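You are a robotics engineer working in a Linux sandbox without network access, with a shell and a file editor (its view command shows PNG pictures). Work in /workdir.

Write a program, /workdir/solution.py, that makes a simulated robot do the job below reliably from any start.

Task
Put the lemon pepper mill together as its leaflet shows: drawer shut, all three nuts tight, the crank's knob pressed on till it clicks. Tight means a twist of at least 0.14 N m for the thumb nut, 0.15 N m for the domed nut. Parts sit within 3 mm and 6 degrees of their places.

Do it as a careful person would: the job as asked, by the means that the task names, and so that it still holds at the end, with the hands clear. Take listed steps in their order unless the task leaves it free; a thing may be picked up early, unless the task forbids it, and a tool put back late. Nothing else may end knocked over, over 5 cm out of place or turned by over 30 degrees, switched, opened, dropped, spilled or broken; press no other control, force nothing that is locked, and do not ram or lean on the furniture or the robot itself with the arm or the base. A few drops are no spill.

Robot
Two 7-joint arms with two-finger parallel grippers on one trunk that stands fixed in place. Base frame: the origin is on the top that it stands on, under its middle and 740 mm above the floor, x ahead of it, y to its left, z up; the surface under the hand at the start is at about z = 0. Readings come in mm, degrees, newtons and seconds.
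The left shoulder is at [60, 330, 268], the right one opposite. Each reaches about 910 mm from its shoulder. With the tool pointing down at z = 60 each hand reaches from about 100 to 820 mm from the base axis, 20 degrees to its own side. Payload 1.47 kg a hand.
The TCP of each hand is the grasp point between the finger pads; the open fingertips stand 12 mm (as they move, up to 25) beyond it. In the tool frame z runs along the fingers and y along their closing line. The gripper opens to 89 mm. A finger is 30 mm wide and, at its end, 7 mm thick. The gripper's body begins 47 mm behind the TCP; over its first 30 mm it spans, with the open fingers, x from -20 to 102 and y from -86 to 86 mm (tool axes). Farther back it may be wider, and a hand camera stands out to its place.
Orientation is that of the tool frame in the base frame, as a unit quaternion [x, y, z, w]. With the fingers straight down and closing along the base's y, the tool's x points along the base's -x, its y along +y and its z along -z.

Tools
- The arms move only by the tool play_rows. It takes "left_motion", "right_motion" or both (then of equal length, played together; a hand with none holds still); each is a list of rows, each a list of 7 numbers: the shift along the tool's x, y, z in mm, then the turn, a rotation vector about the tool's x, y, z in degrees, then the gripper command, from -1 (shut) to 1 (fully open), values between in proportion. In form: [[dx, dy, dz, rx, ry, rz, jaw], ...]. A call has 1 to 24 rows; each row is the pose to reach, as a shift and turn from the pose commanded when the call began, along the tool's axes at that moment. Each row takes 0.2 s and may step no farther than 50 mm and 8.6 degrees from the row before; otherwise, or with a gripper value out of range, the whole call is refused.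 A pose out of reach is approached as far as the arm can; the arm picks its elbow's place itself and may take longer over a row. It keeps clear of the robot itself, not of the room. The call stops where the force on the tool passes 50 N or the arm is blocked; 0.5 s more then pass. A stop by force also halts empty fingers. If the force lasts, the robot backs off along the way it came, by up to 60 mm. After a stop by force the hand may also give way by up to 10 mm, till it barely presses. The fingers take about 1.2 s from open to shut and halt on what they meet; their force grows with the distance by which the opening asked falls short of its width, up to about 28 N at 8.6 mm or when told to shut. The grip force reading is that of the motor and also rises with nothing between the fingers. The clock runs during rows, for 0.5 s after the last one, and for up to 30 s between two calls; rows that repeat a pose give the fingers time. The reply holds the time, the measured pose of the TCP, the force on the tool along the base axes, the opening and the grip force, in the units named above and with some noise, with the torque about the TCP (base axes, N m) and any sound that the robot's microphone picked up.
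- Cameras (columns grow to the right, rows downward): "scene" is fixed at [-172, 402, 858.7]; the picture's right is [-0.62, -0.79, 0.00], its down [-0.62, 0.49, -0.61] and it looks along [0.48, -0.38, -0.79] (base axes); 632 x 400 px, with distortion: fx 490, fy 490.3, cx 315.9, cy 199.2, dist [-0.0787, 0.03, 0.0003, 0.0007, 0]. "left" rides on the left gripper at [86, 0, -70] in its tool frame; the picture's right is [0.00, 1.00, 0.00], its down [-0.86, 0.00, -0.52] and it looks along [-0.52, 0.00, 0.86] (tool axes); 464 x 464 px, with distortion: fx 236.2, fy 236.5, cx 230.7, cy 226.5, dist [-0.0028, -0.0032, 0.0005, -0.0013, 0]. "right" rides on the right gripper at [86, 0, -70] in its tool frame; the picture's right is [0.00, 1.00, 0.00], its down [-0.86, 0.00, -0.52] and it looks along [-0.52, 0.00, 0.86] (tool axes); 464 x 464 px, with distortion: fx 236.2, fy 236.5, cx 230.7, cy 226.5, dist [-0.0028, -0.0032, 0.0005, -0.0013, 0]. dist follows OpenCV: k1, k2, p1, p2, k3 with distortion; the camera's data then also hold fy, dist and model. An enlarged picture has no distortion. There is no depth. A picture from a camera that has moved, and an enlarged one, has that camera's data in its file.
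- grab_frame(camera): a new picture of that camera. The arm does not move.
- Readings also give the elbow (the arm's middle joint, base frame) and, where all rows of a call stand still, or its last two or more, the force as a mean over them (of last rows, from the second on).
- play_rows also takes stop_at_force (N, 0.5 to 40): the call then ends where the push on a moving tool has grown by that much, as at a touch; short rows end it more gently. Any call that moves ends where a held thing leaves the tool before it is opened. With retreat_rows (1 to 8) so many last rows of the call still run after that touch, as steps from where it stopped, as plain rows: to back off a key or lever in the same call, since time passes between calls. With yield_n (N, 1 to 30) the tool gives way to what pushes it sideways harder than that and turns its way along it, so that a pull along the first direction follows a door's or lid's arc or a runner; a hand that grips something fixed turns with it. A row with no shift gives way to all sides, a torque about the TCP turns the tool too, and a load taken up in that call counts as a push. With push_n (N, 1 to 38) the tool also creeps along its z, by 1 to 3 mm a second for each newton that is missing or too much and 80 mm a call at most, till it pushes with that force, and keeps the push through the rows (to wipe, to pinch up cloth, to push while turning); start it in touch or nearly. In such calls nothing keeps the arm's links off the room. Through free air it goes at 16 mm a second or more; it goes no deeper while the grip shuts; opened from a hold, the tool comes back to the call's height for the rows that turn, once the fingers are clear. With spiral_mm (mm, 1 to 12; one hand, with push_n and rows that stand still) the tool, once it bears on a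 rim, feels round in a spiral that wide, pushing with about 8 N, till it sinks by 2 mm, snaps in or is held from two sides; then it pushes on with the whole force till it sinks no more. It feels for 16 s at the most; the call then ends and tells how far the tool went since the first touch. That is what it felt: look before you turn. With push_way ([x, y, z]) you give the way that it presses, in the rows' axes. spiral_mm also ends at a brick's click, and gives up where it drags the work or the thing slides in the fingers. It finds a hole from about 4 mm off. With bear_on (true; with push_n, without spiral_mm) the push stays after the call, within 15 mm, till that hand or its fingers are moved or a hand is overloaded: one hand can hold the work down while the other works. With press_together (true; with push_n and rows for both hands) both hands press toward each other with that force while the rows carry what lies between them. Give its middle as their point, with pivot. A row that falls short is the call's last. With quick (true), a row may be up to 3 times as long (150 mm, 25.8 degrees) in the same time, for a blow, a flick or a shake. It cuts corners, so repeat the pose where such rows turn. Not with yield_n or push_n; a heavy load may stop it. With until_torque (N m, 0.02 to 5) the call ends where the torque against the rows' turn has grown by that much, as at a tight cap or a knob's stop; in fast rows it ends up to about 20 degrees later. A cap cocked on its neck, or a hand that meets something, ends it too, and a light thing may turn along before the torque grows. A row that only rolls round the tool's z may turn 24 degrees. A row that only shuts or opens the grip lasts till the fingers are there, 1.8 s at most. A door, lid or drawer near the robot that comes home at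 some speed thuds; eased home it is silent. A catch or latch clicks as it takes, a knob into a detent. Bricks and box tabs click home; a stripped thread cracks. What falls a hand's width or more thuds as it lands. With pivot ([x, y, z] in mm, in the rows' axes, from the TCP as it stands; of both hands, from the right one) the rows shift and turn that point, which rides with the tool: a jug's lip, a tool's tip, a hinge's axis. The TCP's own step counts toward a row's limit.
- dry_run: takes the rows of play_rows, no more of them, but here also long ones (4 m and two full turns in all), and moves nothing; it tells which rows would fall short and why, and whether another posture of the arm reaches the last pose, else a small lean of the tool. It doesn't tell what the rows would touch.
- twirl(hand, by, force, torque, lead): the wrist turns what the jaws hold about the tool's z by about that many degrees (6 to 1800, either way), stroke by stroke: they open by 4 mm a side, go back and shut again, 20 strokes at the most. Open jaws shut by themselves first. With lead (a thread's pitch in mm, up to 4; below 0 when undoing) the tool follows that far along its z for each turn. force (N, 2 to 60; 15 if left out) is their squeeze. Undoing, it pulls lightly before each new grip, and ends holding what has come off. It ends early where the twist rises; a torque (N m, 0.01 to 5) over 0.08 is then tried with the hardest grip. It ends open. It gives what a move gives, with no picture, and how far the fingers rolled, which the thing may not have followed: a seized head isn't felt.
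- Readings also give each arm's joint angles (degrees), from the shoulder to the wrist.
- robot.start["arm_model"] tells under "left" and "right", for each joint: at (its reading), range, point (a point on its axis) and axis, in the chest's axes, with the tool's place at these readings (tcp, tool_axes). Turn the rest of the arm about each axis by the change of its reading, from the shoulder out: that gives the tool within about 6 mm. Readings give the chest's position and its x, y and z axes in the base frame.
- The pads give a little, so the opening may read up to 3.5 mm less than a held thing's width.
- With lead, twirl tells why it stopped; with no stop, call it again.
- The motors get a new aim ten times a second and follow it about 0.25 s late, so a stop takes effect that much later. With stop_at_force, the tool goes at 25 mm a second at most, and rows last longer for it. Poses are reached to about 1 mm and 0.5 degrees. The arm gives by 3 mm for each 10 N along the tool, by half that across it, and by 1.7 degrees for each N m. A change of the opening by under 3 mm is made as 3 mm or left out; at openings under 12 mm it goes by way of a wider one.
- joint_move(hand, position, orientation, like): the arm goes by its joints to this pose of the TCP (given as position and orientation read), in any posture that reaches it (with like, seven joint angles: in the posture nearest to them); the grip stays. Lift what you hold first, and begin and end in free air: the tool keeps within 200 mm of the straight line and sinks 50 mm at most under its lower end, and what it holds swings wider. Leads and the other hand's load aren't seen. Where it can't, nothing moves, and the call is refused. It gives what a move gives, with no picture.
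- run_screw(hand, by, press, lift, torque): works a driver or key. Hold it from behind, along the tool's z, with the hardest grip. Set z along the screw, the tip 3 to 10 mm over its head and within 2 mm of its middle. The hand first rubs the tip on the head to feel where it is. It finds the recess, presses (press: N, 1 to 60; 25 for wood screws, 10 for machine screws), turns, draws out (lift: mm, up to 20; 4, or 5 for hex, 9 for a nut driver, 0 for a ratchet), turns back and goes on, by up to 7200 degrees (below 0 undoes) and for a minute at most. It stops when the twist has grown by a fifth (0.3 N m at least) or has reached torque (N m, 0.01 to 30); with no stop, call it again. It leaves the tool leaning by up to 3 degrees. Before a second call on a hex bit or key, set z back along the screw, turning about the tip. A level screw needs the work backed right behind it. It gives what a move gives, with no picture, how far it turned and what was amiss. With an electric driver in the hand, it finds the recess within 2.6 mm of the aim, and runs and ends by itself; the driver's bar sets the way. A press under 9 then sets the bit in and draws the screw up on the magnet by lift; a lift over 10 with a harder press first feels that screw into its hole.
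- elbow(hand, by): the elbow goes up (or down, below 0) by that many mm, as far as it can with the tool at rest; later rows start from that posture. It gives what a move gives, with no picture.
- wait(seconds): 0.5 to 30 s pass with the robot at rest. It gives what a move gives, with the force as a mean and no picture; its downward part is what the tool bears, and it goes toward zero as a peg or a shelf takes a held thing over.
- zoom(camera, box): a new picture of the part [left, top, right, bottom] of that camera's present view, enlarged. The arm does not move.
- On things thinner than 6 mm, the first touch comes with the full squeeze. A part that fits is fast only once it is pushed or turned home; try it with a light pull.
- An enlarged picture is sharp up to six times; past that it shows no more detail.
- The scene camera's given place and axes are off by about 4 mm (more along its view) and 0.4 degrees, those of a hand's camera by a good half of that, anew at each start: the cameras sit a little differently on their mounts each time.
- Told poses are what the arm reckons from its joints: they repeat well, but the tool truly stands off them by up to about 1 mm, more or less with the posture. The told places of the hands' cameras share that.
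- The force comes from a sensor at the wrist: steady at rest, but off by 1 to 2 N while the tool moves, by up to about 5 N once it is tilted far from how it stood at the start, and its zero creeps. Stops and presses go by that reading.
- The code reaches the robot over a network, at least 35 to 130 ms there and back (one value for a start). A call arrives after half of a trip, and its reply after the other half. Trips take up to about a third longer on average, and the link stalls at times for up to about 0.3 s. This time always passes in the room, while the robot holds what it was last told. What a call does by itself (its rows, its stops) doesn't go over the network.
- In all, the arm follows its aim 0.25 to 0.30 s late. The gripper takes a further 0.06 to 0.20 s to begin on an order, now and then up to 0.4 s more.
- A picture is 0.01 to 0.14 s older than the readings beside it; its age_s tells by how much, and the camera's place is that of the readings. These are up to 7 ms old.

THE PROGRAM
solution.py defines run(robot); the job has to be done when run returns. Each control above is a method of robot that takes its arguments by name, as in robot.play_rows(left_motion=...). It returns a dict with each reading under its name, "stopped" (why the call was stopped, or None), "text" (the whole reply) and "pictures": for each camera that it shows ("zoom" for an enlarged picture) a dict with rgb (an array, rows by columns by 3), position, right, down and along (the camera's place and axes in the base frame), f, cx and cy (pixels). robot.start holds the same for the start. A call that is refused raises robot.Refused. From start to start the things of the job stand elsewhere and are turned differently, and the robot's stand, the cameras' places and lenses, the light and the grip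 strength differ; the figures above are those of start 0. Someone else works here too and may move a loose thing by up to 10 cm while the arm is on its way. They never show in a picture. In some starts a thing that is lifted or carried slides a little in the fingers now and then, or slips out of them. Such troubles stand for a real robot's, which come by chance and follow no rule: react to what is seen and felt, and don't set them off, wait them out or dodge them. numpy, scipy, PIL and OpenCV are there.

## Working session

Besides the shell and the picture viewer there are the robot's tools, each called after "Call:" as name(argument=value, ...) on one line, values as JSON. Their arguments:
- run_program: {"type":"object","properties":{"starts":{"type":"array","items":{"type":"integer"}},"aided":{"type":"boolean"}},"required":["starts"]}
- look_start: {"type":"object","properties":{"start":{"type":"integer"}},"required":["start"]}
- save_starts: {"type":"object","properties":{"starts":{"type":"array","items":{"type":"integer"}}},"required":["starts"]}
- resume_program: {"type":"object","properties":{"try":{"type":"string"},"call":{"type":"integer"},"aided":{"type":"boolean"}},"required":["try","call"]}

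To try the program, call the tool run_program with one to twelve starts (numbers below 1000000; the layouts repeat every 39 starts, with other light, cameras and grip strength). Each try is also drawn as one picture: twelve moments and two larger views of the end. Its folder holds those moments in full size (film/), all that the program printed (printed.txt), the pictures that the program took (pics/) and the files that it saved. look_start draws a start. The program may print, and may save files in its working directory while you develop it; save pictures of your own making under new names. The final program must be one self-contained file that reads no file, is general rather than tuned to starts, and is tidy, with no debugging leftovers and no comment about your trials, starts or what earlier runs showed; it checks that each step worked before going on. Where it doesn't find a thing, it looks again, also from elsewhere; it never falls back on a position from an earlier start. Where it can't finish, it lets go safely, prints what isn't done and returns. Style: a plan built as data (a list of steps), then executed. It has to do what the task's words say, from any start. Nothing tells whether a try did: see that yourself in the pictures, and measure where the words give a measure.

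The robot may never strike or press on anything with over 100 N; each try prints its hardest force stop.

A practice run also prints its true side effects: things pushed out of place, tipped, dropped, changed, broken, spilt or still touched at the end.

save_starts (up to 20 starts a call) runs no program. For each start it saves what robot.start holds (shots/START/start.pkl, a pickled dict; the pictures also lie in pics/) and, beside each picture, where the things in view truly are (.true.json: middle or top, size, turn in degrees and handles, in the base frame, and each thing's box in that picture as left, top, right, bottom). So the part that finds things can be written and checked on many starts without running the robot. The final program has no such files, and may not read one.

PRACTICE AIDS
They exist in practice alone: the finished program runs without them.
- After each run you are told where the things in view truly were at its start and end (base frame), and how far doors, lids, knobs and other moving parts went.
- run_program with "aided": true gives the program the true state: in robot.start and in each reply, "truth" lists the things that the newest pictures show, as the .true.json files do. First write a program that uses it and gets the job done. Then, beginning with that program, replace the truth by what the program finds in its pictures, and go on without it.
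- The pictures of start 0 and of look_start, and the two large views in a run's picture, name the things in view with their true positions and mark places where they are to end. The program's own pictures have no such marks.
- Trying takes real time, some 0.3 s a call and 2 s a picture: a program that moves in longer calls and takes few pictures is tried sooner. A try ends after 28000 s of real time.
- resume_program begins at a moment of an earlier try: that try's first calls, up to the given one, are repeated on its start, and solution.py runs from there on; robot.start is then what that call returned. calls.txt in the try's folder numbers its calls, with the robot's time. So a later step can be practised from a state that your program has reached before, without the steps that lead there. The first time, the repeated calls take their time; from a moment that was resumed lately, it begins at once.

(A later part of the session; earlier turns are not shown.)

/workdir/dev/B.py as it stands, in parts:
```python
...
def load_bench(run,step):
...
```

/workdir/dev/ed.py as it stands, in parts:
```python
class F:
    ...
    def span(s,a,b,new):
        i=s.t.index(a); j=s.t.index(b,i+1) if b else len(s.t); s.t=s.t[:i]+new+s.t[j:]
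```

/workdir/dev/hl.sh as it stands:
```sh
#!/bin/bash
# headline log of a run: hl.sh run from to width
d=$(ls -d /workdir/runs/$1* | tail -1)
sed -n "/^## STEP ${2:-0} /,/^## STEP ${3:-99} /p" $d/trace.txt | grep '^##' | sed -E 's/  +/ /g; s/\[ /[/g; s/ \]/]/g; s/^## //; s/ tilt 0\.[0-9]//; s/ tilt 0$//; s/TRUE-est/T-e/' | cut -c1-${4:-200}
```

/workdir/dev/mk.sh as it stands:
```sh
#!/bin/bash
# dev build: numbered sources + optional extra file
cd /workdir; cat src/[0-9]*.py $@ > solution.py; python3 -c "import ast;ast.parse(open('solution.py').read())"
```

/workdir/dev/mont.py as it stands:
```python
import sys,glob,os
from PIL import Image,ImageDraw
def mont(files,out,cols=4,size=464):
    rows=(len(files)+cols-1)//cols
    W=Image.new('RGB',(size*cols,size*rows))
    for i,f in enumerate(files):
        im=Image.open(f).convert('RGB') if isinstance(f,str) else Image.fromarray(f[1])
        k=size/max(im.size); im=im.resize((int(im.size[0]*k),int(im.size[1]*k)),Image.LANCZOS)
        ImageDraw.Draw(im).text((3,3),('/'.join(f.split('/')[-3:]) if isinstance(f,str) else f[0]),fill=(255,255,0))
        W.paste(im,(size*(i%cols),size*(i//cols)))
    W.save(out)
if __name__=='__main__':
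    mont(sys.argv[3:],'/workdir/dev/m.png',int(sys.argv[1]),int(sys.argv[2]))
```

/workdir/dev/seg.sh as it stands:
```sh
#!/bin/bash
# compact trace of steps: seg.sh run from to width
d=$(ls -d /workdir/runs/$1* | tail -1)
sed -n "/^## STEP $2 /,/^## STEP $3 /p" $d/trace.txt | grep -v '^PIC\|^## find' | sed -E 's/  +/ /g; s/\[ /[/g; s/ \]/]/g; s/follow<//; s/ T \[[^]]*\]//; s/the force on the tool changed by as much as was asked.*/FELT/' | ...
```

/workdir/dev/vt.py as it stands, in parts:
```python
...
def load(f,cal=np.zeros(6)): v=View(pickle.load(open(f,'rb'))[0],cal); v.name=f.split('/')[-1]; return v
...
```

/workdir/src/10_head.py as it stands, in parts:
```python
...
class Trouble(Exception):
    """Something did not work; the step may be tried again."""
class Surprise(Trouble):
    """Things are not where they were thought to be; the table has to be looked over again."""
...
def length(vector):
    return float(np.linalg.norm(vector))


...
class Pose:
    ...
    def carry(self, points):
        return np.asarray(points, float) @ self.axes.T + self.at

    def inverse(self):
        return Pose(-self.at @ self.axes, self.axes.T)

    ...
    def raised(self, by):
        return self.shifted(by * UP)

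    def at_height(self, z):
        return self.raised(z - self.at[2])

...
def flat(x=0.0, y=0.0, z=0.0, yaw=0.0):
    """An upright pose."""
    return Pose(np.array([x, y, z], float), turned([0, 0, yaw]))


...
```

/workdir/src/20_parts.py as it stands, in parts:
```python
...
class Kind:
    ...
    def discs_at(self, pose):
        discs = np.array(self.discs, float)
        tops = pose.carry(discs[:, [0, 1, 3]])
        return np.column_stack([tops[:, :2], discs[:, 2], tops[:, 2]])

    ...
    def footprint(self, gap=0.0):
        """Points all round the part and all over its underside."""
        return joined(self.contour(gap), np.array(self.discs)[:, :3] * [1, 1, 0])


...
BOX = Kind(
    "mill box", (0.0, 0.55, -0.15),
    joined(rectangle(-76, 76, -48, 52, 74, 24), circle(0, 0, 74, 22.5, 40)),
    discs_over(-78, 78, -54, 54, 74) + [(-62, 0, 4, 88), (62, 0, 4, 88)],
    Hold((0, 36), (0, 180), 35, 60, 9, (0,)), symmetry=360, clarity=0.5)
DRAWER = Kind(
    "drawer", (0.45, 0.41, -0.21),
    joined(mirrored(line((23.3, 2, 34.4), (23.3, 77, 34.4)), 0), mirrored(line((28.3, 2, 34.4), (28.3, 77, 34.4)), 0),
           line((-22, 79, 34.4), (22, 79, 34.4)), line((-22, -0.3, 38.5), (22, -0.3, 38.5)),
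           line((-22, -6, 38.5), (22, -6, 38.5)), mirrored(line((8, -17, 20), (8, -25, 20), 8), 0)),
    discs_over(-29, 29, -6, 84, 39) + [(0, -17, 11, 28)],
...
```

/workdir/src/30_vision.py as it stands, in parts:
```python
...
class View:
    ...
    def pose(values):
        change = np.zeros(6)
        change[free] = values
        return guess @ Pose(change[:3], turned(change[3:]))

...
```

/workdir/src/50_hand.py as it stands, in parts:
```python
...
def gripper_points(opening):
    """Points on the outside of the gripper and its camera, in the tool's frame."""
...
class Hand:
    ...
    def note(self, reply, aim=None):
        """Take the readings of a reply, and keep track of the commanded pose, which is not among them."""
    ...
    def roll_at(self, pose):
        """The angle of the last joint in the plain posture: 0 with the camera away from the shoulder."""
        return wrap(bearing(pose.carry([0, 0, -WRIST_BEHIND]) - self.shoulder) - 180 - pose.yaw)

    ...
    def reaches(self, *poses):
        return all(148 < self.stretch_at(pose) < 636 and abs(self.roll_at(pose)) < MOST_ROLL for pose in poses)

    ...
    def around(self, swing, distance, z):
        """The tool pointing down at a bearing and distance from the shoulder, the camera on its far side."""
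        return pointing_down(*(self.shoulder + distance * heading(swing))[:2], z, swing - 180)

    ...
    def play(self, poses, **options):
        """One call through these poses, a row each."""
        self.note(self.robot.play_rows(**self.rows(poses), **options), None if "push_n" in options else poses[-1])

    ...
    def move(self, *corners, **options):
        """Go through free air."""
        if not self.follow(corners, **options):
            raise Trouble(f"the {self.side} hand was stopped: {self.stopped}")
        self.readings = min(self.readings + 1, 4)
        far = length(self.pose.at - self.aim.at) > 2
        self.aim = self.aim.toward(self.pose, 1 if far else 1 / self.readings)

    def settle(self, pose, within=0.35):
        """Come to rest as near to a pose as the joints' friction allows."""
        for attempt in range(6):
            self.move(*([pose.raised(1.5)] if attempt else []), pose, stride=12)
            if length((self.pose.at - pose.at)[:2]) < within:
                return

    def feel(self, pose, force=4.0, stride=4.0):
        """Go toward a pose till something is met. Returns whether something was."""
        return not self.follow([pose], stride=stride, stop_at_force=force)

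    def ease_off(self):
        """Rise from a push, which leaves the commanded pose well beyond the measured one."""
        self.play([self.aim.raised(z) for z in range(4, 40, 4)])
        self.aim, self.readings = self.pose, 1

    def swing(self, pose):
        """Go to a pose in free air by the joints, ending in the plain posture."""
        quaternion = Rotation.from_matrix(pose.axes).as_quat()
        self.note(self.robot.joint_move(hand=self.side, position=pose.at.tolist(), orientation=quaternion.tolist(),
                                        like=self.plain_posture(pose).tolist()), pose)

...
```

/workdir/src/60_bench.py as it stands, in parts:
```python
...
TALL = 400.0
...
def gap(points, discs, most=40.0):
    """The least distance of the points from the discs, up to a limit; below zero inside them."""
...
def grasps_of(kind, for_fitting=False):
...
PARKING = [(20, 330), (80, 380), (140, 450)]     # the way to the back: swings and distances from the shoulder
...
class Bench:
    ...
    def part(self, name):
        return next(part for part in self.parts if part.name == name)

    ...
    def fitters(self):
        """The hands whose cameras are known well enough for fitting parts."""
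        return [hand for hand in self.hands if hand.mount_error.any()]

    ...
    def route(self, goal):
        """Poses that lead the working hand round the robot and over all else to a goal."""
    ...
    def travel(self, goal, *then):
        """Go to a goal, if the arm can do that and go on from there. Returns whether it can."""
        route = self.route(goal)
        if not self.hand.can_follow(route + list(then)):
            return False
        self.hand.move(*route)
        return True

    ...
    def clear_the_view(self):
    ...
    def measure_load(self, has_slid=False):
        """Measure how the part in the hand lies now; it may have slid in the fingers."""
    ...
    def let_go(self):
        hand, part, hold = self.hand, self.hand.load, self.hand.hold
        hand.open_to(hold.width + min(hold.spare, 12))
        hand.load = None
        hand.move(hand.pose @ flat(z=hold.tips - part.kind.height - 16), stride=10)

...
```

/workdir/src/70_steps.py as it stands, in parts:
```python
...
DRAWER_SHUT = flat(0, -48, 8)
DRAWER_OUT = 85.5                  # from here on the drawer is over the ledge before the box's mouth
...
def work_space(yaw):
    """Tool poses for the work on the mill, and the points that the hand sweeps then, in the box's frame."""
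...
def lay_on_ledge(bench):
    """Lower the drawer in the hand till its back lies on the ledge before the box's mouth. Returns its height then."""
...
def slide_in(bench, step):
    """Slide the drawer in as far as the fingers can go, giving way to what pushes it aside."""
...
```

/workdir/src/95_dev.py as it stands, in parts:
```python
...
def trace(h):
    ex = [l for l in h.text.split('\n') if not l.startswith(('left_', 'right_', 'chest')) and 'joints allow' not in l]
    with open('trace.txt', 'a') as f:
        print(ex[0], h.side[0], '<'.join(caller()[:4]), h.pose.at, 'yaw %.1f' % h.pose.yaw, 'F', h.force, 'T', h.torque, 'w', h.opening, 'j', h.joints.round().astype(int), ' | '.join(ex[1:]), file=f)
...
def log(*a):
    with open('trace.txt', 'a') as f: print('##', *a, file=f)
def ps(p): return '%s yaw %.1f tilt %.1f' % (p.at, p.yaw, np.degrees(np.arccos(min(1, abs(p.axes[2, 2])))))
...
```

```bash
cd /workdir; dev/seg.sh 050_start11 1 2 170 | grep -B3 TROUBLE; dev/seg.sh 050_start9 1 2 170 | grep -B3 "## ledge"; cat > dev/fs.py <<'EOF'
# how often does a felt stop leave no force at rest?
import glob,re,sys,numpy as np
from collections import defaultdict
D=defaultdict(list);N=defaultdict(int)
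for tr in sorted(glob.glob('/workdir/runs/%s/trace.txt'%sys.argv[1])):
    last=None
    for l in open(tr):
        m=re.match(r't: \S+ [lr] (\S+) .* F \[([^]]*)\]',l)
        if not m: continue
        F=np.array(m.group(2).split(),float)
        if 'feel' in m.group(1):
            k=m.group(1).split('<')[2]; N[k]+=1
            if 'changed by as much' in l: D[k].append(round(float(np.linalg.norm(F-last)),1))
        last=F
for k in N: print(k,N[k],len(D[k]),sorted(D[k])[:200:max(1,len(D[k])//25)])
EOF
python3 dev/fs.py '0[45][890]*'
```

```text
t: 233.4 r move<travel<put_down [232.6 260. 91.2] yaw -151.2 F [-0.1 -0.2 -0.5] w 56.4 j [66 36 10 90 -7 54 49] 
t: 235.7 r feel<put_down<<genexpr> [232.3 260.2 59.2] yaw -151.0 F [0.3 0.1 0.6] w 56.4 j [66 39 10 91 -8 51 50] stopped in row 8 (right hand): FELT
t: 237.4 r move<put_down<<genexpr> [231.8 260.1 100.5] yaw -151.5 F [0.1 -0.2 -0.4] w 56.4 j [66 36 10 89 -7 56 50] 
## TROUBLE slide the drawer in something stands where the drawer was to go
--
t: 245.6 r move<travel<put_down [98.9 112. 89.7] yaw -31.7 F [0.2 -0.1 -0.2] w 56.4 j [51 9 34 133 -8 40 -58] 
t: 248.0 r feel<put_down<<genexpr> [99.2 112.7 58.3] yaw -31.7 F [0.1 -0.2 -0.2] w 56.4 j [52 14 32 134 -13 35 -54] stopped in row 9 (right hand): FELT
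t: 249.6 r move<put_down<<genexpr> [98.9 112.2 100.4] yaw -31.3 F [0. -0.4 -0.6] w 56.4 j [50 8 35 132 -6 42 -59] 
## TROUBLE slide the drawer in something stands where the drawer was to go
--
t: 256.4 r move<travel<put_down [458.9 -159.5 88.5] yaw -31.6 F [0. -0.1 -0.3] w 56.4 j [19 6 4 135 0 39 -125] 
t: 258.8 r feel<put_down<<genexpr> [459.2 -157.2 56.8] yaw -30.9 F [0.2 -0.6 0.2] w 36.4 j [19 11 4 136 -1 34 -125] stopped in row 9 (right hand): FELT
t: 260.6 r move<put_down<<genexpr> [458.8 -157.7 100.4] yaw -31.3 F [0.3 0.1 -0.2] w 0.0 j [19 5 4 134 0 42 -125] 
## TROUBLE slide the drawer in something stands where the drawer was to go
t: 271.0 l move<settle<lay_on_ledge [384.4 201.5 48.2] yaw -119.7 F [1.2 2.8 0.6] w 56.4 j [-29 -2 52 154 4 28 79] 
t: 272.0 l move<settle<lay_on_ledge [384.7 201.3 47.5] yaw -119.7 F [1.5 3.1 0.9] w 56.4 j [-30 -2 52 154 3 27 80] 
t: 274.5 l feel<lay_on_ledge<slide_in [385.5 200.8 43.6] yaw -119.7 F [0.5 0.7 -0.2] w 56.4 j [-30 -1 52 154 0 27 82] stopped in row 9 (left hand): FELT
## ledge 5.164458048247312
--
t: 280.4 l move<settle<lay_on_ledge [384.3 201.4 47.9] yaw -119.7 F [0.5 0. -0.7] w 56.4 j [-29 -2 52 154 3 28 80] 
t: 281.4 l move<settle<lay_on_ledge [384.5 201.3 48.] yaw -119.7 F [0.7 2.6 -0.2] w 56.4 j [-29 -2 52 154 3 28 80] 
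t: 284.9 l feel<lay_on_ledge<slide_in [384.6 201.1 41.8] yaw -119.8 F [0.3 -0.1 -1.] w 56.4 j [-30 0 51 154 0 26 82] stopped in row 14 (left hand): FELT
## ledge 3.369510740693819
--
t: 289.1 l feel<lay_on_ledge<slide_in [389.4 209.4 47.8] yaw -119.8 F [0.6 -0.3 -0.9] w 56.4 j [-30 -2 50 153 3 28 78] 
t: 289.9 l move<settle<lay_on_ledge [384.6 201.3 47.8] yaw -119.8 F [0.2 -0.3 -0.8] w 56.4 j [-29 -2 51 154 4 28 79] 
t: 292.2 l feel<lay_on_ledge<slide_in [384.6 201.3 44.4] yaw -119.8 F [0.4 0.2 -0.5] w 56.4 j [-29 -1 51 154 2 27 80] stopped in row 8 (left hand): FELT
## ledge 5.787528623740236
--
t: 360.0 l move<settle<lay_on_ledge [383. 195.5 48.3] yaw 60.7 F [0.5 -0.4 -0.7] w 56.4 j [-71 53 90 148 -68 60 -49] 
t: 361.0 l move<settle<lay_on_ledge [383. 195.6 48.4] yaw 60.7 F [0.5 -0.6 -0.7] w 56.4 j [-71 53 90 148 -68 60 -49] 
t: 366.2 l feel<lay_on_ledge<slide_in [382.5 196.1 37.9] yaw 60.2 F [0.2 -0.4 0.6] w 56.4 j [-70 53 88 148 -70 58 -49] stopped in row 23 (left hand): FELT
## ledge -1.246489787181936
take 155 0 []
set_on 194 100 [0.1, 0.2, 0.4, 0.5, 0.6, 0.7, 0.7, 0.8, 0.8, 0.9, 1.0, 1.0, 1.1, 1.1, 1.2, 1.3, 1.3, 1.5, 1.5, 1.5, 1.6, 1.7, 1.8, 1.9, 2.5]
xgrip 3 0 []
reach_round 34 0 []
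put_down 127 45 [0.1, 0.3, 0.3, 0.4, 0.4, 0.4, 0.4, 0.5, 0.5, 0.5, 0.6, 0.7, 0.7, 0.7, 0.7, 0.7, 0.8, 0.8, 0.8, 0.8, 0.9, 0.9, 0.9, 0.9, 0.9, 0.9, 1.0, 1.0, 1.0, 1.0, 1.1, 1.1, 1.1, 1.1, 1.1, 1.2, 1.2, 1.2, 1.3, 1.3, 1.4, 1.4, 1.6, 1.7, 1.7]
slide_in 95 17 [0.1, 0.4, 0.4, 0.5, 0.5, 0.6, 0.7, 0.8, 0.8, 0.8, 0.9, 0.9, 1.0, 1.0, 1.0, 1.2, 1.2]
push_shut 33 11 [0.2, 0.2, 0.4, 0.4, 0.5, 0.5, 0.6, 0.7, 0.7, 0.8, 0.8]
hold_crank 12 0 []
press_on 16 14 [0.3, 0.5, 0.6, 0.7, 0.7, 0.8, 0.8, 0.9, 1.0, 1.0, 1.0, 1.2, 1.3, 1.4]
true_crank 16 1 [2.0]
lay_on_ledge 31 11 [0.6, 0.6, 1.0, 1.0, 1.3, 1.3, 1.6, 1.6, 2.8, 2.8, 3.3]
```

```bash
cd /workdir; cat > /tmp/e7.py <<'EOF'
import sys; sys.path.insert(0,'dev'); from ed import F
with F('70') as f:
    f.span('def lay_on_ledge(','def slide_in(','''def lay_on_ledge(bench):
    """Feel for the box's front with the back of the drawer, and lay that on the ledge. Returns its height then."""
    hand, ledge = bench.hand, bench.box.pose @ DRAWER_SHUT @ flat(0, -DRAWER_OUT)

    def tool(ahead, z):
        return ledge @ flat(0, ahead, z) @ hand.held.inverse()

    for attempt in range(3):
        if attempt:
            hand.move(tool(-10, 15), stride=4)
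            bench.measure_load(has_slid=True)
        if hand.feel(tool(-10, 9)):
            raise Surprise("something is in the way before the box")
        hand.move(tool(-3, 9), stride=3)
        met = hand.feel(tool(7, 9), 3, 0.4)
        ahead = (ledge.inverse() @ hand.pose @ hand.held).at[1] - 2
        hand.settle(tool(ahead, 9), 0.5)
        if not met or not hand.feel(tool(ahead, -5), 3, 0.5):
            hand.move(tool(-10, 9), stride=4)
            raise Trouble("the drawer has missed the ledge")
        height = (hand.pose @ hand.held).at[2] - ledge.at[2]
        log('ledge', ahead, height)  # DEV
        if height < 1.5:
            break
    return height


''')
    f.rep('''    hand.settle(track @ flat(0, -DRAWER_OUT) @''','''    hand.settle(track @ flat(0, -DRAWER_OUT - 1) @''')
with F('50') as f:
    f.rep('''        self.note(robot.start)
''','''        self.askew = False         # the part may have turned in the fingers
        self.note(robot.start)
''')
with F('60') as f:
    f.rep('''        if quality < part.kind.clarity or length(np.cross(pose.axes[:, 2], guess.axes[:, 2])) > 0.15:
''','''        hand.askew = quality < part.kind.clarity or length(np.cross(pose.axes[:, 2], guess.axes[:, 2])) > 0.15
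        if hand.askew:
''')
    f.rep('''        hand.load, hand.hold, hand.held = part, grasp.hold, hand.pose.inverse() @ part.pose
''','''        hand.load, hand.hold, hand.held, hand.askew = part, grasp.hold, hand.pose.inverse() @ part.pose, False
''')
    f.span('''        if hand.feel(tool.raised(16), 5, 5):''','''        part.pose = pose
        self.let_go()''','''        early = hand.feel(tool.raised(16), 5, 5)
        if early and not hand.askew:
            hand.move(tool.raised(70), stride=10)
            hand.askew, self.clutter = True, np.concatenate([self.clutter, part.kind.discs_at(pose) + [0, 0, 30, 40]])
            raise Surprise(f"the {part.name} met something above the table")
        if early or hand.feel(tool.raised(6), 4, 2):
            hand.feel(tool, 8, 1)
        elif not hand.feel(tool.raised(-8), 4, 1):
            raise Trouble(f"there is no table under the {part.name}")
''')
EOF
python3 /tmp/e7.py && dev/mk.sh; dev/hl.sh 050_start9 11 12 180 | grep -v "^find\|^DRY" | head -6;  dev/hl.sh 050_start10 5 6 180 | grep -v "^find\|^DRY" | head -6
```

```text
STEP 11 set the crank on t: 1085.6 cpu 39
take crank left (30, 0) lean 0 cost 10.0
fit crank [101.67 50.95 0.] yaw 63.8 q 0.03 n 110 moved [5.31 -0.78 0.] -5.0 T-e [45.65 -18.17 0.] dyaw 3.2
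TROUBLE set the crank on the crank is not where it was
fit box [325.68 96.65 0.] yaw 150.3 q 0.99 n 80 moved [-0.16 0.53 0.] -0.0 T-e [-0.68 0.35 0.] dyaw -0.3
made out crank 0 [0.94]
STEP 5 set the hopper on t: 436.8 cpu 27
take hopper left (0, 0) lean 0 cost 1.3
fit hopper [421.58 573.75 0.] yaw 148.9 q 0.05 n 176 moved [-0.32 -6.52 0.] 0.0 T-e [-8.58 -64.75 0.] dyaw 3.1
TROUBLE set the hopper on the hopper is not where it was
fit box [333.82 353.11 0.] yaw 123.1 q 0.97 n 89 moved [-0.5 -0.02 0.] -0.2 T-e [1.18 -0.11 0.] dyaw -0.1
made out hopper 0 [0.83]
```

Call:
run_program(starts=[10,12,13,14], aided=true)

```text
start 10: the program ran to its end; ended at 1773 s after 1256 calls; force stops 0; side effects: none; picture: runs/051_start10/film.png
truly, at the start (base frame, mm): mill box middle [334.0, 323.0, 44.0], turned 93.0 degrees; mill drawer middle [166.0, 483.0, 20.0], turned -63.0 degrees; ring burr middle [197.0, 295.0, 14.0], turned 17.0 degrees; burr shaft middle [269.0, 496.0, 46.0], turned 150.0 degrees; copper hopper middle [423.0, 580.0, 18.0], turned 149.0 degrees; setting collar middle [232.0, 26.0, 7.0], turned -16.0 degrees; crank middle [369.0, 151.0, 12.0], turned 82.0 degrees; thumb nut middle [184.0, 377.0, 8.0], turned -1.0 degrees; thumb nut middle [344.0, 36.0, 8.0], turned 159.0 degrees; domed nut middle [189.0, -26.0, 10.0], turned -138.0 degrees; crank knob middle [120.0, 174.0, 17.0], turned 42.0 degrees; juice glass middle [350.0, -110.0, 31.0], turned -90.0 degrees; leaflet middle [606.0, 202.0, 133.0], turned -90.0 degrees; large cone middle [260.0, -160.0, 28.0], turned -90.0 degrees; spouted juice bowl middle [388.0, -225.0, 20.0], turned -90.0 degrees; drip coaster middle [240.0, -250.0, 8.0], turned -90.0 degrees
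truly, at the end (base frame, mm): mill box middle [330.0, 351.0, 44.0], turned 123.0 degrees; mill drawer middle [345.0, 362.0, 28.0], turned 123.0 degrees; ring burr middle [331.0, 351.0, 70.0], turned 38.0 degrees; burr shaft middle [331.0, 352.0, 102.0], turned -70.0 degrees; copper hopper middle [331.0, 351.0, 92.0], turned 123.0 degrees; setting collar middle [331.0, 352.0, 117.0], turned 2.0 degrees; crank middle [312.0, 381.0, 137.0], turned 123.0 degrees; thumb nut middle [364.0, 299.0, 86.0], turned 177.0 degrees; thumb nut middle [297.0, 403.0, 86.0], turned 99.0 degrees; domed nut middle [331.0, 352.0, 147.0], turned -57.0 degrees; crank knob middle [291.0, 412.0, 151.0], turned 125.0 degrees
Trying to set the collar on: the collar is not where it was.

start 12: the program ran to its end; ended at 262 s after 190 calls; force stops 0; side effects: none; picture: runs/051_start12/film.png
truly, at the start (base frame, mm): mill box middle [347.0, -5.0, 44.0], turned -171.0 degrees; mill drawer middle [144.0, 89.0, 20.0], turned -93.0 degrees; ring burr middle [380.0, 157.0, 14.0], turned 151.0 degrees; burr shaft middle [303.0, 102.0, 46.0], turned 2.0 degrees; copper hopper middle [283.0, 257.0, 18.0], turned -104.0 degrees; setting collar middle [8.0, -196.0, 7.0], turned 110.0 degrees; crank middle [77.0, -107.0, 12.0], turned 171.0 degrees; thumb nut middle [277.0, -205.0, 8.0], turned 159.0 degrees; thumb nut middle [239.0, -113.0, 8.0], turned 58.0 degrees; domed nut middle [181.0, -160.0, 10.0], turned 25.0 degrees; crank knob middle [178.0, -22.0, 17.0], turned -117.0 degrees; leaflet middle [563.0, 34.0, 133.0], turned -90.0 degrees; juice glass middle [300.0, -360.0, 31.0], turned -90.0 degrees
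truly, at the end (base frame, mm): mill box middle [347.0, -5.0, 44.0], turned -171.0 degrees; mill drawer middle [144.0, 89.0, 20.0], turned -93.0 degrees; ring burr middle [380.0, 157.0, 14.0], turned 151.0 degrees; burr shaft middle [165.0, 211.0, 46.0], turned 2.0 degrees; copper hopper middle [283.0, 257.0, 18.0], turned -104.0 degrees; setting collar middle [8.0, -196.0, 7.0], turned 110.0 degrees; crank middle [77.0, -107.0, 12.0], turned 171.0 degrees; thumb nut middle [277.0, -205.0, 8.0], turned 159.0 degrees; thumb nut middle [239.0, -113.0, 8.0], turned 58.0 degrees; domed nut middle [181.0, -160.0, 10.0], turned 25.0 degrees; crank knob middle [178.0, -22.0, 17.0], turned -117.0 degrees
Trying to slide the drawer in: no hand can bring the drawer to its place.
Trying to slide the drawer in: no hand can bring the drawer to its place.
Trying to slide the drawer in: no hand can bring the drawer to its place.
Trying to slide the drawer in: no hand can bring the drawer to its place.
Trying to slide the drawer in: the right arm fell short of its pose.
Trying to slide the drawer in: the right arm fell short of its pose.
Trying to slide the drawer in: the right arm fell short of its pose.
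Trying to slide the drawer in: the right arm fell short of its pose.
Not done: slide the drawer in; push the drawer shut; set the ring burr in; set the shaft in; set the hopper on; set the first thumb nut on; tighten the first thumb nut; set the second thumb nut on; tighten the second thumb nut; set the collar on; set the crank on; set the domed nut on; tighten the domed nut; turn the crank along the box; set the knob on; press the knob on; true the crank.
Trying to take the hands away: the right arm fell short of its pose.
Trying to take the hands away: the right arm fell short of its pose.
Trying to take the hands away: the right arm fell short of its pose.
Trying to take the hands away: the right arm fell short of its pose.
Trying to take the hands away: the right arm fell short of its pose.
Trying to take the hands away: the right arm fell short of its pose.
Trying to take the hands away: the right arm fell short of its pose.
Trying to take the hands away: the right arm fell short of its pose.

start 13: the program ran to its end; ended at 1408 s after 1026 calls; force stops 0; side effects: none; picture: runs/051_start13/film.png
truly, at the start (base frame, mm): mill box middle [300.0, 56.0, 44.0], turned 92.0 degrees; mill drawer middle [150.0, 40.0, 20.0], turned -139.0 degrees; ring burr middle [174.0, 186.0, 14.0], turned 50.0 degrees; burr shaft middle [217.0, 297.0, 46.0], turned -49.0 degrees; copper hopper middle [401.0, 333.0, 18.0], turned 20.0 degrees; setting collar middle [286.0, -81.0, 7.0], turned 98.0 degrees; crank middle [296.0, -155.0, 12.0], turned -177.0 degrees; thumb nut middle [203.0, -117.0, 8.0], turned -141.0 degrees; thumb nut middle [141.0, -59.0, 8.0], turned 167.0 degrees; domed nut middle [311.0, -200.0, 10.0], turned -86.0 degrees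; crank knob middle [376.0, -222.0, 17.0], turned 121.0 degrees; leaflet middle [536.0, -28.0, 133.0], turned -87.0 degrees; juice glass middle [300.0, -360.0, 31.0], turned -90.0 degrees
truly, at the end (base frame, mm): mill box middle [271.0, 82.0, 44.0], turned 122.0 degrees; mill drawer middle [286.0, 91.0, 28.0], turned 122.0 degrees; ring burr middle [271.0, 81.0, 70.0], turned -8.0 degrees; burr shaft middle [271.0, 82.0, 102.0], turned 25.0 degrees; copper hopper middle [271.0, 81.0, 92.0], turned -58.0 degrees; setting collar middle [271.0, 82.0, 117.0], turned 126.0 degrees; crank middle [252.0, 111.0, 137.0], turned 123.0 degrees; thumb nut middle [238.0, 135.0, 86.0], turned -169.0 degrees; thumb nut middle [303.0, 29.0, 86.0], turned 160.0 degrees; domed nut middle [271.0, 82.0, 147.0], turned -93.0 degrees; crank knob middle [232.0, 142.0, 151.0], turned -146.0 degrees

start 14: the program ran to its end; ended at 1542 s after 1061 calls; force stops 0; side effects: none; picture: runs/051_start14/film.png
truly, at the start (base frame, mm): mill box middle [356.0, 102.0, 44.0], turned -85.0 degrees; mill drawer middle [145.0, 38.0, 20.0], turned 67.0 degrees; ring burr middle [189.0, 156.0, 14.0], turned -166.0 degrees; burr shaft middle [473.0, 207.0, 46.0], turned -73.0 degrees; copper hopper middle [282.0, 297.0, 18.0], turned 178.0 degrees; setting collar middle [363.0, -33.0, 7.0], turned -175.0 degrees; crank middle [479.0, -174.0, 12.0], turned 45.0 degrees; thumb nut middle [261.0, 162.0, 8.0], turned 38.0 degrees; thumb nut middle [148.0, -72.0, 8.0], turned 10.0 degrees; domed nut middle [242.0, -22.0, 10.0], turned 66.0 degrees; crank knob middle [254.0, 215.0, 17.0], turned 99.0 degrees; leaflet middle [614.0, 147.0, 133.0], turned -91.0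 degrees; juice glass middle [350.0, -260.0, 31.0], turned -90.0 degrees
truly, at the end (base frame, mm): mill box middle [356.0, 102.0, 44.0], turned -85.0 degrees; mill drawer middle [338.0, 101.0, 28.0], turned -85.0 degrees; ring burr middle [356.0, 103.0, 70.0], turned -164.0 degrees; burr shaft middle [357.0, 103.0, 102.0], turned 82.0 degrees; copper hopper middle [356.0, 103.0, 92.0], turned -85.0 degrees; setting collar middle [356.0, 102.0, 117.0], turned -48.0 degrees; crank middle [360.0, 68.0, 137.0], turned -84.0 degrees; thumb nut middle [351.0, 164.0, 86.0], turned -79.0 degrees; thumb nut middle [361.0, 41.0, 86.0], turned -32.0 degrees; domed nut middle [357.0, 103.0, 147.0], turned -30.0 degrees; crank knob middle [364.0, 31.0, 151.0], turned 12.0 degrees; juicer base middle [331.0, -525.0, 54.0], turned -90.0 degrees; spouted juice bowl middle [388.0, -375.0, 20.0], turned -90.0 degrees; leaflet middle [609.0, -525.0, 133.0], turned -90.0 degrees; drip coaster middle [240.0, -400.0, 8.0], turned -90.0 degrees; large cone middle [260.0, -310.0, 28.0], turned -90.0 degrees
Trying to set the hopper on: the hopper is not where it was.
```

```bash
cd /workdir; dev/seg.sh 051_start12 1 2 300 | awk '!/## DRY/ || n++<5' | grep -v "rest<\|open_to" | head -44
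```

```text
## STEP 1 slide the drawer in t: 182.9 cpu 17
## site [347.19 -5.04 0.] yaw -170.9 tilt 0.0 from [347.19 -5.04 0.] yaw -170.9 tilt 0.0 90 ['shaft']
t: 185.8 r move<travel<go_to_best [303.1 103.4 132.4] yaw -86.0 F [-0.4 0.7 0.] w 88.9 j [43 12 18 119 -5 50 -30] 
## take shaft right (0, 0) lean 0 cost 1.4
## fit shaft [302.57 101.37 0.] yaw 1.7 tilt 0.0 q 0.96 n 95 moved [-0.39 -1.61 0.] 12.6 TRUE-est [0.43 0.63 0.] dyaw 0.3 tilt 0
t: 190.1 r move<travel<go_to_best [303.1 101.9 132.5] yaw -88.1 F [-0.4 0.5 0.2] w 32.4 j [43 12 18 119 -5 49 -28] 
## take shaft right (0, 0) lean 0 cost 1.4
## fit shaft [302.7 101.39 0.] yaw 1.3 tilt 0.0 q 0.97 n 109 moved [0.13 0.02 0.] -0.3 TRUE-est [0.3 0.61 0.] dyaw 0.7 tilt 0
t: 193.3 r move<take<take_anyhow [303.1 101.9 132.4] yaw -88.5 F [-0.5 0.3 0.4] w 32.4 j [43 12 18 119 -5 49 -27] 
t: 197.3 r feel<take<take_anyhow [302.8 101.6 66.] yaw -88.5 F [-0.2 0.6 0.2] w 32.0 j [44 19 17 122 -9 40 -25] 
t: 198.1 r move<settle<take [302.8 101.6 65.1] yaw -88.5 F [-0.3 0.2 -0.2] w 32.0 j [44 20 17 122 -9 40 -25] 
## fit shaft [302.65 100.8 0.] yaw -0.1 tilt 0.0 q 1.00 n 88 moved [-0.05 -0.58 0.] -1.4 TRUE-est [0.35 1.2 0.] dyaw 2.1 tilt 0
t: 202.0 r move<take<take_anyhow [302.7 102. 80.4] yaw -88.5 F [-0.1 0.3 -1.4] w 11.9 j [44 18 18 122 -8 42 -25] 
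t: 204.7 r move<travel<put_down [165.6 210.6 124.5] yaw -88.5 F [0.1 0.3 -0.8] w 11.9 j [61 23 20 106 -10 53 -6] 
t: 207.2 r feel<put_down<<genexpr> [164.8 211.3 80.6] yaw -88.5 F [-0.1 0.4 -1.6] w 11.9 j [61 27 19 108 -12 47 -4] 
t: 208.8 r feel<put_down<<genexpr> [165.7 211. 70.3] yaw -88.5 F [-0.1 0.4 -1.5] w 11.9 j [62 28 19 108 -12 46 -4] 
t: 211.3 r feel<put_down<<genexpr> [166. 211.7 64.8] yaw -88.5 F [-0.3 0.6 0.2] w 11.9 j [62 29 19 108 -13 45 -4] stopped in row 10 (right hand): FELT
t: 214.6 r move<let_go<put_down [164.2 210.3 134.5] yaw -88.5 F [-0.2 0.1 -0.3] w 24.1 j [60 22 21 106 -10 54 -6] 
## fit shaft [165.17 210.57 0.] yaw 1.5 tilt 0.0 q 0.96 n 104 moved [0.17 0.57 0.] 1.6 TRUE-est [-0.17 0.43 0.] dyaw 0.5 tilt 0
## TROUBLE slide the drawer in no hand can bring the drawer to its place
t: 219.9 r move<draw_back<free_hands [164.1 210.4 169.] yaw -88.5 F [-0.2 -0.1 -0.4] w 38.2 j [60 20 22 103 -8 59 -7] 
## site [347.19 -5.04 0.] yaw -170.9 tilt 0.0 from [347.19 -5.04 0.] yaw -170.9 tilt 0.0 90 []
## TROUBLE slide the drawer in no hand can bring the drawer to its place
t: 223.7 r move<draw_back<free_hands [164.2 209.7 204.] yaw -88.5 F [-0.2 0.2 0.] w 51.8 j [59 18 22 100 -7 64 -8] 
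## site [347.19 -5.04 0.] yaw -170.9 tilt 0.0 from [347.19 -5.04 0.] yaw -170.9 tilt 0.0 90 []
## TROUBLE slide the drawer in no hand can bring the drawer to its place
t: 227.8 r move<draw_back<free_hands [164.2 210. 239.4] yaw -88.5 F [-0.3 0.4 0.4] w 65.9 j [59 16 23 96 -6 69 -8] 
## site [347.19 -5.04 0.] yaw -170.9 tilt 0.0 from [347.19 -5.04 0.] yaw -170.9 tilt 0.0 90 []
## TROUBLE slide the drawer in no hand can bring the drawer to its place
t: 231.2 r move<draw_back<free_hands [164.5 210. 246.6] yaw -88.5 F [-0.2 0.3 -0.3] w 79.9 j [59 16 23 95 -6 70 -8] right hand out of reach, approached as far as the arm can: row 2 (row 2: the arm would meet the other arm; short by 7.0 mm and 0.0 degrees)
## TROUBLE slide the drawer in the right arm fell short of its pose
t: 234.4 r move<draw_back<free_hands [164.5 210. 246.4] yaw -88.5 F [-0.1 0.4 -0.3] w 88.9 j [59 16 23 95 -6 70 -8] right hand out of reach, approached as far as the arm can: row 1 (row 1: the arm would meet the other arm; short by 7.0 mm and 0.0 degrees)
## TROUBLE slide the drawer in the right arm fell short of its pose
t: 237.1 r move<draw_back<free_hands [164.5 210. 246.4] yaw -88.5 F [-0.3 0.2 -0.2] w 88.9 j [59 16 23 95 -6 70 -8] right hand out of reach, approached as far as the arm can: row 1 (row 1: the arm would meet the other arm; short by 7.0 mm and 0.0 degrees)
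## TROUBLE slide the drawer in the right arm fell short of its pose
t: 240.0 r move<draw_back<free_hands [164.5 210. 246.4] yaw -88.5 F [-0.3 0.1 -0.2] w 88.9 j [59 16 23 95 -6 70 -8] right hand out of reach, approached as far as the arm can: row 1 (row 1: the arm would meet the other arm; short by 7.0 mm and 0.0 degrees)
## TROUBLE slide the drawer in the right arm fell short of its pose
t: 242.7 r move<draw_back<free_hands [164.5 210. 246.4] yaw -88.5 F [-0.2 0.1 -0.2] w 88.9 j [59 16 23 95 -6 70 -8] right hand out of reach, approached as far as the arm can: row 1 (row 1: the arm would meet the other arm; short by 7.0 mm and 0.0 degrees)
## TROUBLE take the hands away the right arm fell short of its pose
t: 245.4 r move<draw_back<free_hands [164.5 210. 246.4] yaw -88.5 F [-0.1 0.3 -0.3] w 88.9 j [59 16 23 95 -6 70 -8] right hand out of reach, approached as far as the arm can: row 1 (row 1: the arm would meet the other arm; short by 7.0 mm and 0.0 degrees)
## TROUBLE take the hands away the right arm fell short of its pose
t: 248.2 r move<draw_back<free_hands [164.5 210. 246.4] yaw -88.5 F [-0.2 0.2 -0.3] w 88.9 j [59 16 23 95 -6 70 -8] right hand out of reach, approached as far as the arm can: row 1 (row 1: the arm would meet the other arm; short by 7.0 mm and 0.0 degrees)
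## TROUBLE take the hands away the right arm fell short of its pose
t: 250.9 r move<draw_back<free_hands [164.5 210. 246.4] yaw -88.5 F [-0.2 0.1 -0.3] w 88.9 j [59 16 23 95 -6 70 -8] right hand out of reach, approached as far as the arm can: row 1 (row 1: the arm would meet the other arm; short by 7.0 mm and 0.0 degrees)
```

```bash
cd /workdir; cat > dev/t44.py <<'EOF'
exec(open('/workdir/dev/B.py').read())
b=load_bench('051_start12',1); part=b.part('drawer'); b.part('shaft').pose=flat(165,210)
print([h.side for h in b.fitters()])
seat=b.box.pose@DRAWER_SHUT @ flat(0, -DRAWER_OUT - 10)
for hand,grasp in product(b.hands,grasps_of(DRAWER,True)):
    tool=seat@grasp.tool; P=tool.raised(4).carry(gripper_points(68.5))
    print(hand.side,ps(tool),hand.reaches(tool,tool.raised(110)),'roll %.0f'%hand.roll_at(tool),gap(P,b.clutter),gap(P,b.robot_discs),[(p.name,round(gap(P,p.discs),1)) for p in b.parts if gap(P,p.discs)<20])
sp=b.box.pose.carry(work_space(90)[1]); print([(p.name,round(gap(sp,p.discs),1)) for p in b.parts])
EOF
python3 dev/t44.py
```

```text
['right', 'left']
right [327.51 117.9   37.68] yaw -80.9 tilt 0.0 True roll -40 40.0 40.0 [('ring burr', 0.6)]
right [327.51 117.9   37.68] yaw 99.1 tilt 0.0 True roll 140 40.0 40.0 [('ring burr', 0.6)]
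left [327.51 117.9   37.68] yaw -80.9 tilt 0.0 True roll -138 40.0 40.0 [('ring burr', 0.6)]
left [327.51 117.9   37.68] yaw 99.1 tilt 0.0 True roll 42 40.0 40.0 [('ring burr', 0.6)]
[('box', -14.0), ('hopper', 40.0), ('drawer', 40.0), ('crank', 40.0), ('ring burr', 7.4), ('first thumb nut', 40.0), ('second thumb nut', 40.0), ('knob', 40.0), ('domed nut', 40.0), ('collar', 40.0), ('shaft', 40.0)]
```

```bash
cd /workdir; nproc; cat > /tmp/e8.py <<'EOF'
import sys; sys.path.insert(0,'dev'); from ed import F
with F('50') as f:
    f.span('    def ease_off(','    def swing(','''    def back_off(self):
        """Draw back along the fingers as far as that goes, also from a push that left the commanded pose far ahead."""
        self.play([self.aim @ flat(z=-z) for z in range(5, 40, 5)])
        self.aim, self.readings = self.pose, 1

''')
with F('60') as f:
    f.rep("        hand.move(hand.aim @ flat(z=-35), stride=8)\n","        hand.back_off()\n")
    f.span('    def park(','    def clear_the_view(','''    def withdraw(self):
        """Bring the working hand high before its own shoulder; it rises last if the other arm is in the way."""
        hand = self.hand
        goal = way_back(hand)[0]
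        if not self.travel(goal):
            hand.move(*self.route(goal.at_height(max(150, hand.aim.at[2]))), goal)

    def park(self, hand):
        if hand is self.hand:
            self.withdraw()
        for pose in way_back(hand)[2 if hand.pose.at[0] < 0 else 1:]:
            hand.swing(pose)

''')
    f.rep('''                for swing, distance in PARKING[1::-1]:
                    hand.swing(hand.around(hand.outward * swing, distance, TALL))
''','''                for pose in way_back(hand)[1::-1]:
                    hand.swing(pose)
''')
    f.span('PARKING = [','SURVEY = {','')
    f.rep('''def viewpoints(''','''def way_back(hand):
    """The poses by which a hand goes from before its shoulder to behind the robot."""
    return [hand.around(hand.outward * swing, distance, TALL) for swing, distance in ((20, 330), (80, 380), (140, 450))]


def viewpoints(''')
with F('70') as f:
    f.rep("hand.ease_off()","hand.back_off()")
    f.rep('''    hand = bench.hand
    hand.move(*bench.route(hand.around(hand.outward * 20, 330, TALL)))''','''    bench.withdraw()''')
    f.rep('''    points = [tool.carry(gripper_points(opening))[::3] for tool, opening in tools]
    points += [BOX.footprint()''','''    hands = np.concatenate([tool.carry(gripper_points(opening)) for tool, opening in tools])
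    points = [hands[::3], hands[hands[:, 2] < 25], BOX.footprint()''')
    f.rep("else space, part.discs) < 6]","else space, part.discs) < 9]")
EOF
python3 /tmp/e8.py && dev/mk.sh; for s in $(seq 0 38); do d=$(ls -d runs/0*_start$s runs/0*_start$((s+39)) 2>/dev/null | while read d; do [ -f $d/state01.pkl ] && echo $d; done | tail -1); echo -n "${d#runs/} "; done; echo; grep -h "^## DRY" runs/0[45]*/trace.txt | sed -E 's/.*\(row [0-9]+: ([^;]*);.*/\1/' | sort | uniq -c; sed -n 1,12p dev/L.py
```

```text
2
 048_start1 048_start2 048_start3 049_start4 049_start5 049_start6 049_start7 050_start8 050_start9 051_start10 050_start11 051_start12 051_start13 051_start14         032_start62              045_start37  
     64 the arm would meet the other arm
     48 the arm would meet the robot's body
import glob,sys,pickle,re,os
sys.path.insert(0,'/workdir/dev')
from mont import mont
exec(''.join(open(f).read() for f in sorted(glob.glob('/workdir/src/[0-9]*.py'))))
def log(*a):
    if VERBOSE: print('##',*a)
VERBOSE=False
def trace(h): pass
def loadv(f,err=None):
    d=pickle.load(open(f,'rb')); v=View(d['shot'],Pose(*d['told']),d['err'] if err is None else err); v.d=d; v.name='/'.join(f.split('/')[-2:])[:-4]; v.tool=Pose(*d['tool']); return v
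def rundir(n): return sorted(glob.glob('/workdir/runs/%03d_*'%int(n)))[0]
def over(v,edges,col=(255,0,0)):
```

```bash
cd /workdir; for d in runs/*; do n=$(ls $d | grep -c "_overview.pkl\|_x.pkl"); [ $n -gt 9 ] && echo -n "${d#runs/} "; done; echo; ls shots/15 shots/15/pics; python3 - <<'EOF'
import json,glob
for s in range(39):
    T={}
    for f in glob.glob('/workdir/shots/%d/pics/*.true.json'%s):
        d=json.load(open(f)); d=d if isinstance(d,list) else d.get('things',d)
        for t in d: T[(t['name'],tuple(t['centre']))]=t
    names=[k[0] for k in T]
    need=['mill box','mill drawer','ring burr','burr shaft','copper hopper','setting collar','crank','thumb nut','domed nut','crank knob']
    print(s,[n for n in need if n not in names],names.count('thumb nut'),[k[1][:2] for k in T if k[0] in('mill box',)],[k[1][:2] for k in T if k[0] in('leaflet','juice glass')],end=' | ')
EOF
```

```text
010_start0 010_start7 030_start42 030_start45 030_start46 030_start47 030_start48 030_start51 030_start58 030_start62 030_start63 030_start66 030_start75 030_start77 031_start37 032_start37 032_start45 032_start47 032_start62 035_start37 039_start115 039_start37 039_start76 040_start115 040_start37 040_start76 041_start115 041_start154 041_start193 041_start37 042_start115 042_start154 042_start232 042_start37 043_start115 043_start154 043_start232 043_start37 044_start115 044_start154 044_start232 044_start37 045_start115 045_start154 045_start232 045_start37 047_start1 047_start2 047_start3 047_start4 048_start1 048_start2 048_start3 048_start4 049_start4 049_start5 049_start6 049_start7 050_start10 050_start11 050_start8 050_start9 051_start10 051_start12 051_start13 051_start14 
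shots/15:
pics
start.pkl

shots/15/pics:
000_left.json
000_left.png
000_left.true.json
000_right.json
000_right.png
000_right.true.json
000_scene.json
000_scene.png
000_scene.true.json
0 [] 2 [(264.0, 10.0)] [(563.0, 64.0), (300.0, -360.0)] | 1 [] 2 [(372.0, 94.0)] [(581.0, 116.0), (350.0, -310.0)] | 2 [] 2 [(361.0, 25.0)] [(606.0, 69.0), (350.0, -360.0)] | 3 [] 2 [(248.0, 512.0)] [(350.0, 90.0), (597.0, 564.0), (609.0, -175.0)] | 4 [] 2 [(364.0, 93.0)] [(559.0, 50.0), (300.0, -360.0)] | 5 [] 2 [(379.0, 66.0)] [(603.0, 149.0), (350.0, -260.0)] | 6 [] 2 [(392.0, 175.0)] [(613.0, 144.0), (350.0, -210.0)] | 7 [] 2 [(257.0, 496.0)] [(350.0, 90.0)] | 8 [] 2 [(351.0, 58.0)] [(559.0, 83.0), (300.0, -360.0)] | 9 [] 2 [(328.0, 101.0)] [(559.0, 100.0), (300.0, -310.0)] | 10 [] 2 [(334.0, 323.0)] [(350.0, -110.0), (606.0, 202.0)] | 11 [] 2 [(370.0, 104.0)] [(599.0, 154.0), (350.0, -260.0)] | 12 [] 2 [(347.0, -5.0)] [(563.0, 34.0), (300.0, -360.0)] | 13 [] 2 [(300.0, 56.0)] [(536.0, -28.0), (300.0, -360.0)] | 14 [] 2 [(356.0, 102.0)] [(614.0, 147.0), (350.0, -260.0)] | 15 [] 2 [(347.0, 101.0)] [(559.0, 100.0), (300.0, -310.0)] | 16 [] 2 [(338.0, 28.0)] [(609.0, 99.0), (350.0, -310.0)] | 17 [] 2 [(388.0, 21.0)] [(350.0, -360.0), (603.0, 80.0)] | 18 [] 2 [(356.0, 237.0)] [(350.0, -110.0), (618.0, 282.0)] | 19 [] 2 [(335.0, -168.0)] [(562.0, 57.0), (300.0, -360.0)] | 20 [] 2 [(305.0, 252.0)] [(605.0, 291.0), (350.0, -110.0)] | 21 [] 2 [(377.0, -2.0)] [(555.0, 29.0), (300.0, -360.0)] | 22 ['ring burr'] 2 [(263.0, 285.0)] [(615.0, 304.0), (350.0, -110.0)] | 23 [] 2 [(342.0, -38.0)] [(560.0, 111.0), (300.0, -360.0)] | 24 [] 2 [(349.0, 385.0)] [(300.0, -60.0), (543.0, 369.0), (559.0, -325.0)] | 25 ['burr shaft'] 2 [(411.0, 176.0)] [(605.0, 165.0), (350.0, -210.0)] | 26 [] 2 [(342.0, 36.0)]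 [(609.0, 50.0), (350.0, -360.0)] | 27 [] 2 [(201.0, 78.0)] [(588.0, 85.0), (350.0, -310.0)] | 28 [] 2 [(351.0, 106.0)] [(604.0, 197.0), (350.0, -210.0)] | 29 [] 2 [(367.0, 35.0)] [(604.0, 107.0), (350.0, -310.0)] | 30 [] 2 [(348.0, 7.0)] [(300.0, -360.0), (565.0, 49.0), (559.0, -625.0)] | 31 [] 2 [(212.0, 81.0)] [(550.0, 86.0), (300.0, -310.0)] | 32 [] 2 [(316.0, 405.0)] [(350.0, -10.0), (583.0, 302.0)] | 33 [] 2 [(387.0, 267.0)] [(350.0, -110.0), (611.0, 296.0)] | 34 [] 2 [(393.0, 79.0)] [(605.0, 182.0), (350.0, -310.0)] | 35 [] 2 [(335.0, 190.0)] [(557.0, 151.0), (300.0, -160.0)] | 36 [] 2 [(357.0, 103.0)] [(619.0, 77.0), (350.0, -310.0)] | 37 [] 2 [(289.0, 43.0)] [(565.0, 43.0), (300.0, -360.0)] | 38 [] 2 [(345.0, 400.0)] [(350.0, -10.0), (609.0, -275.0)] | 
```

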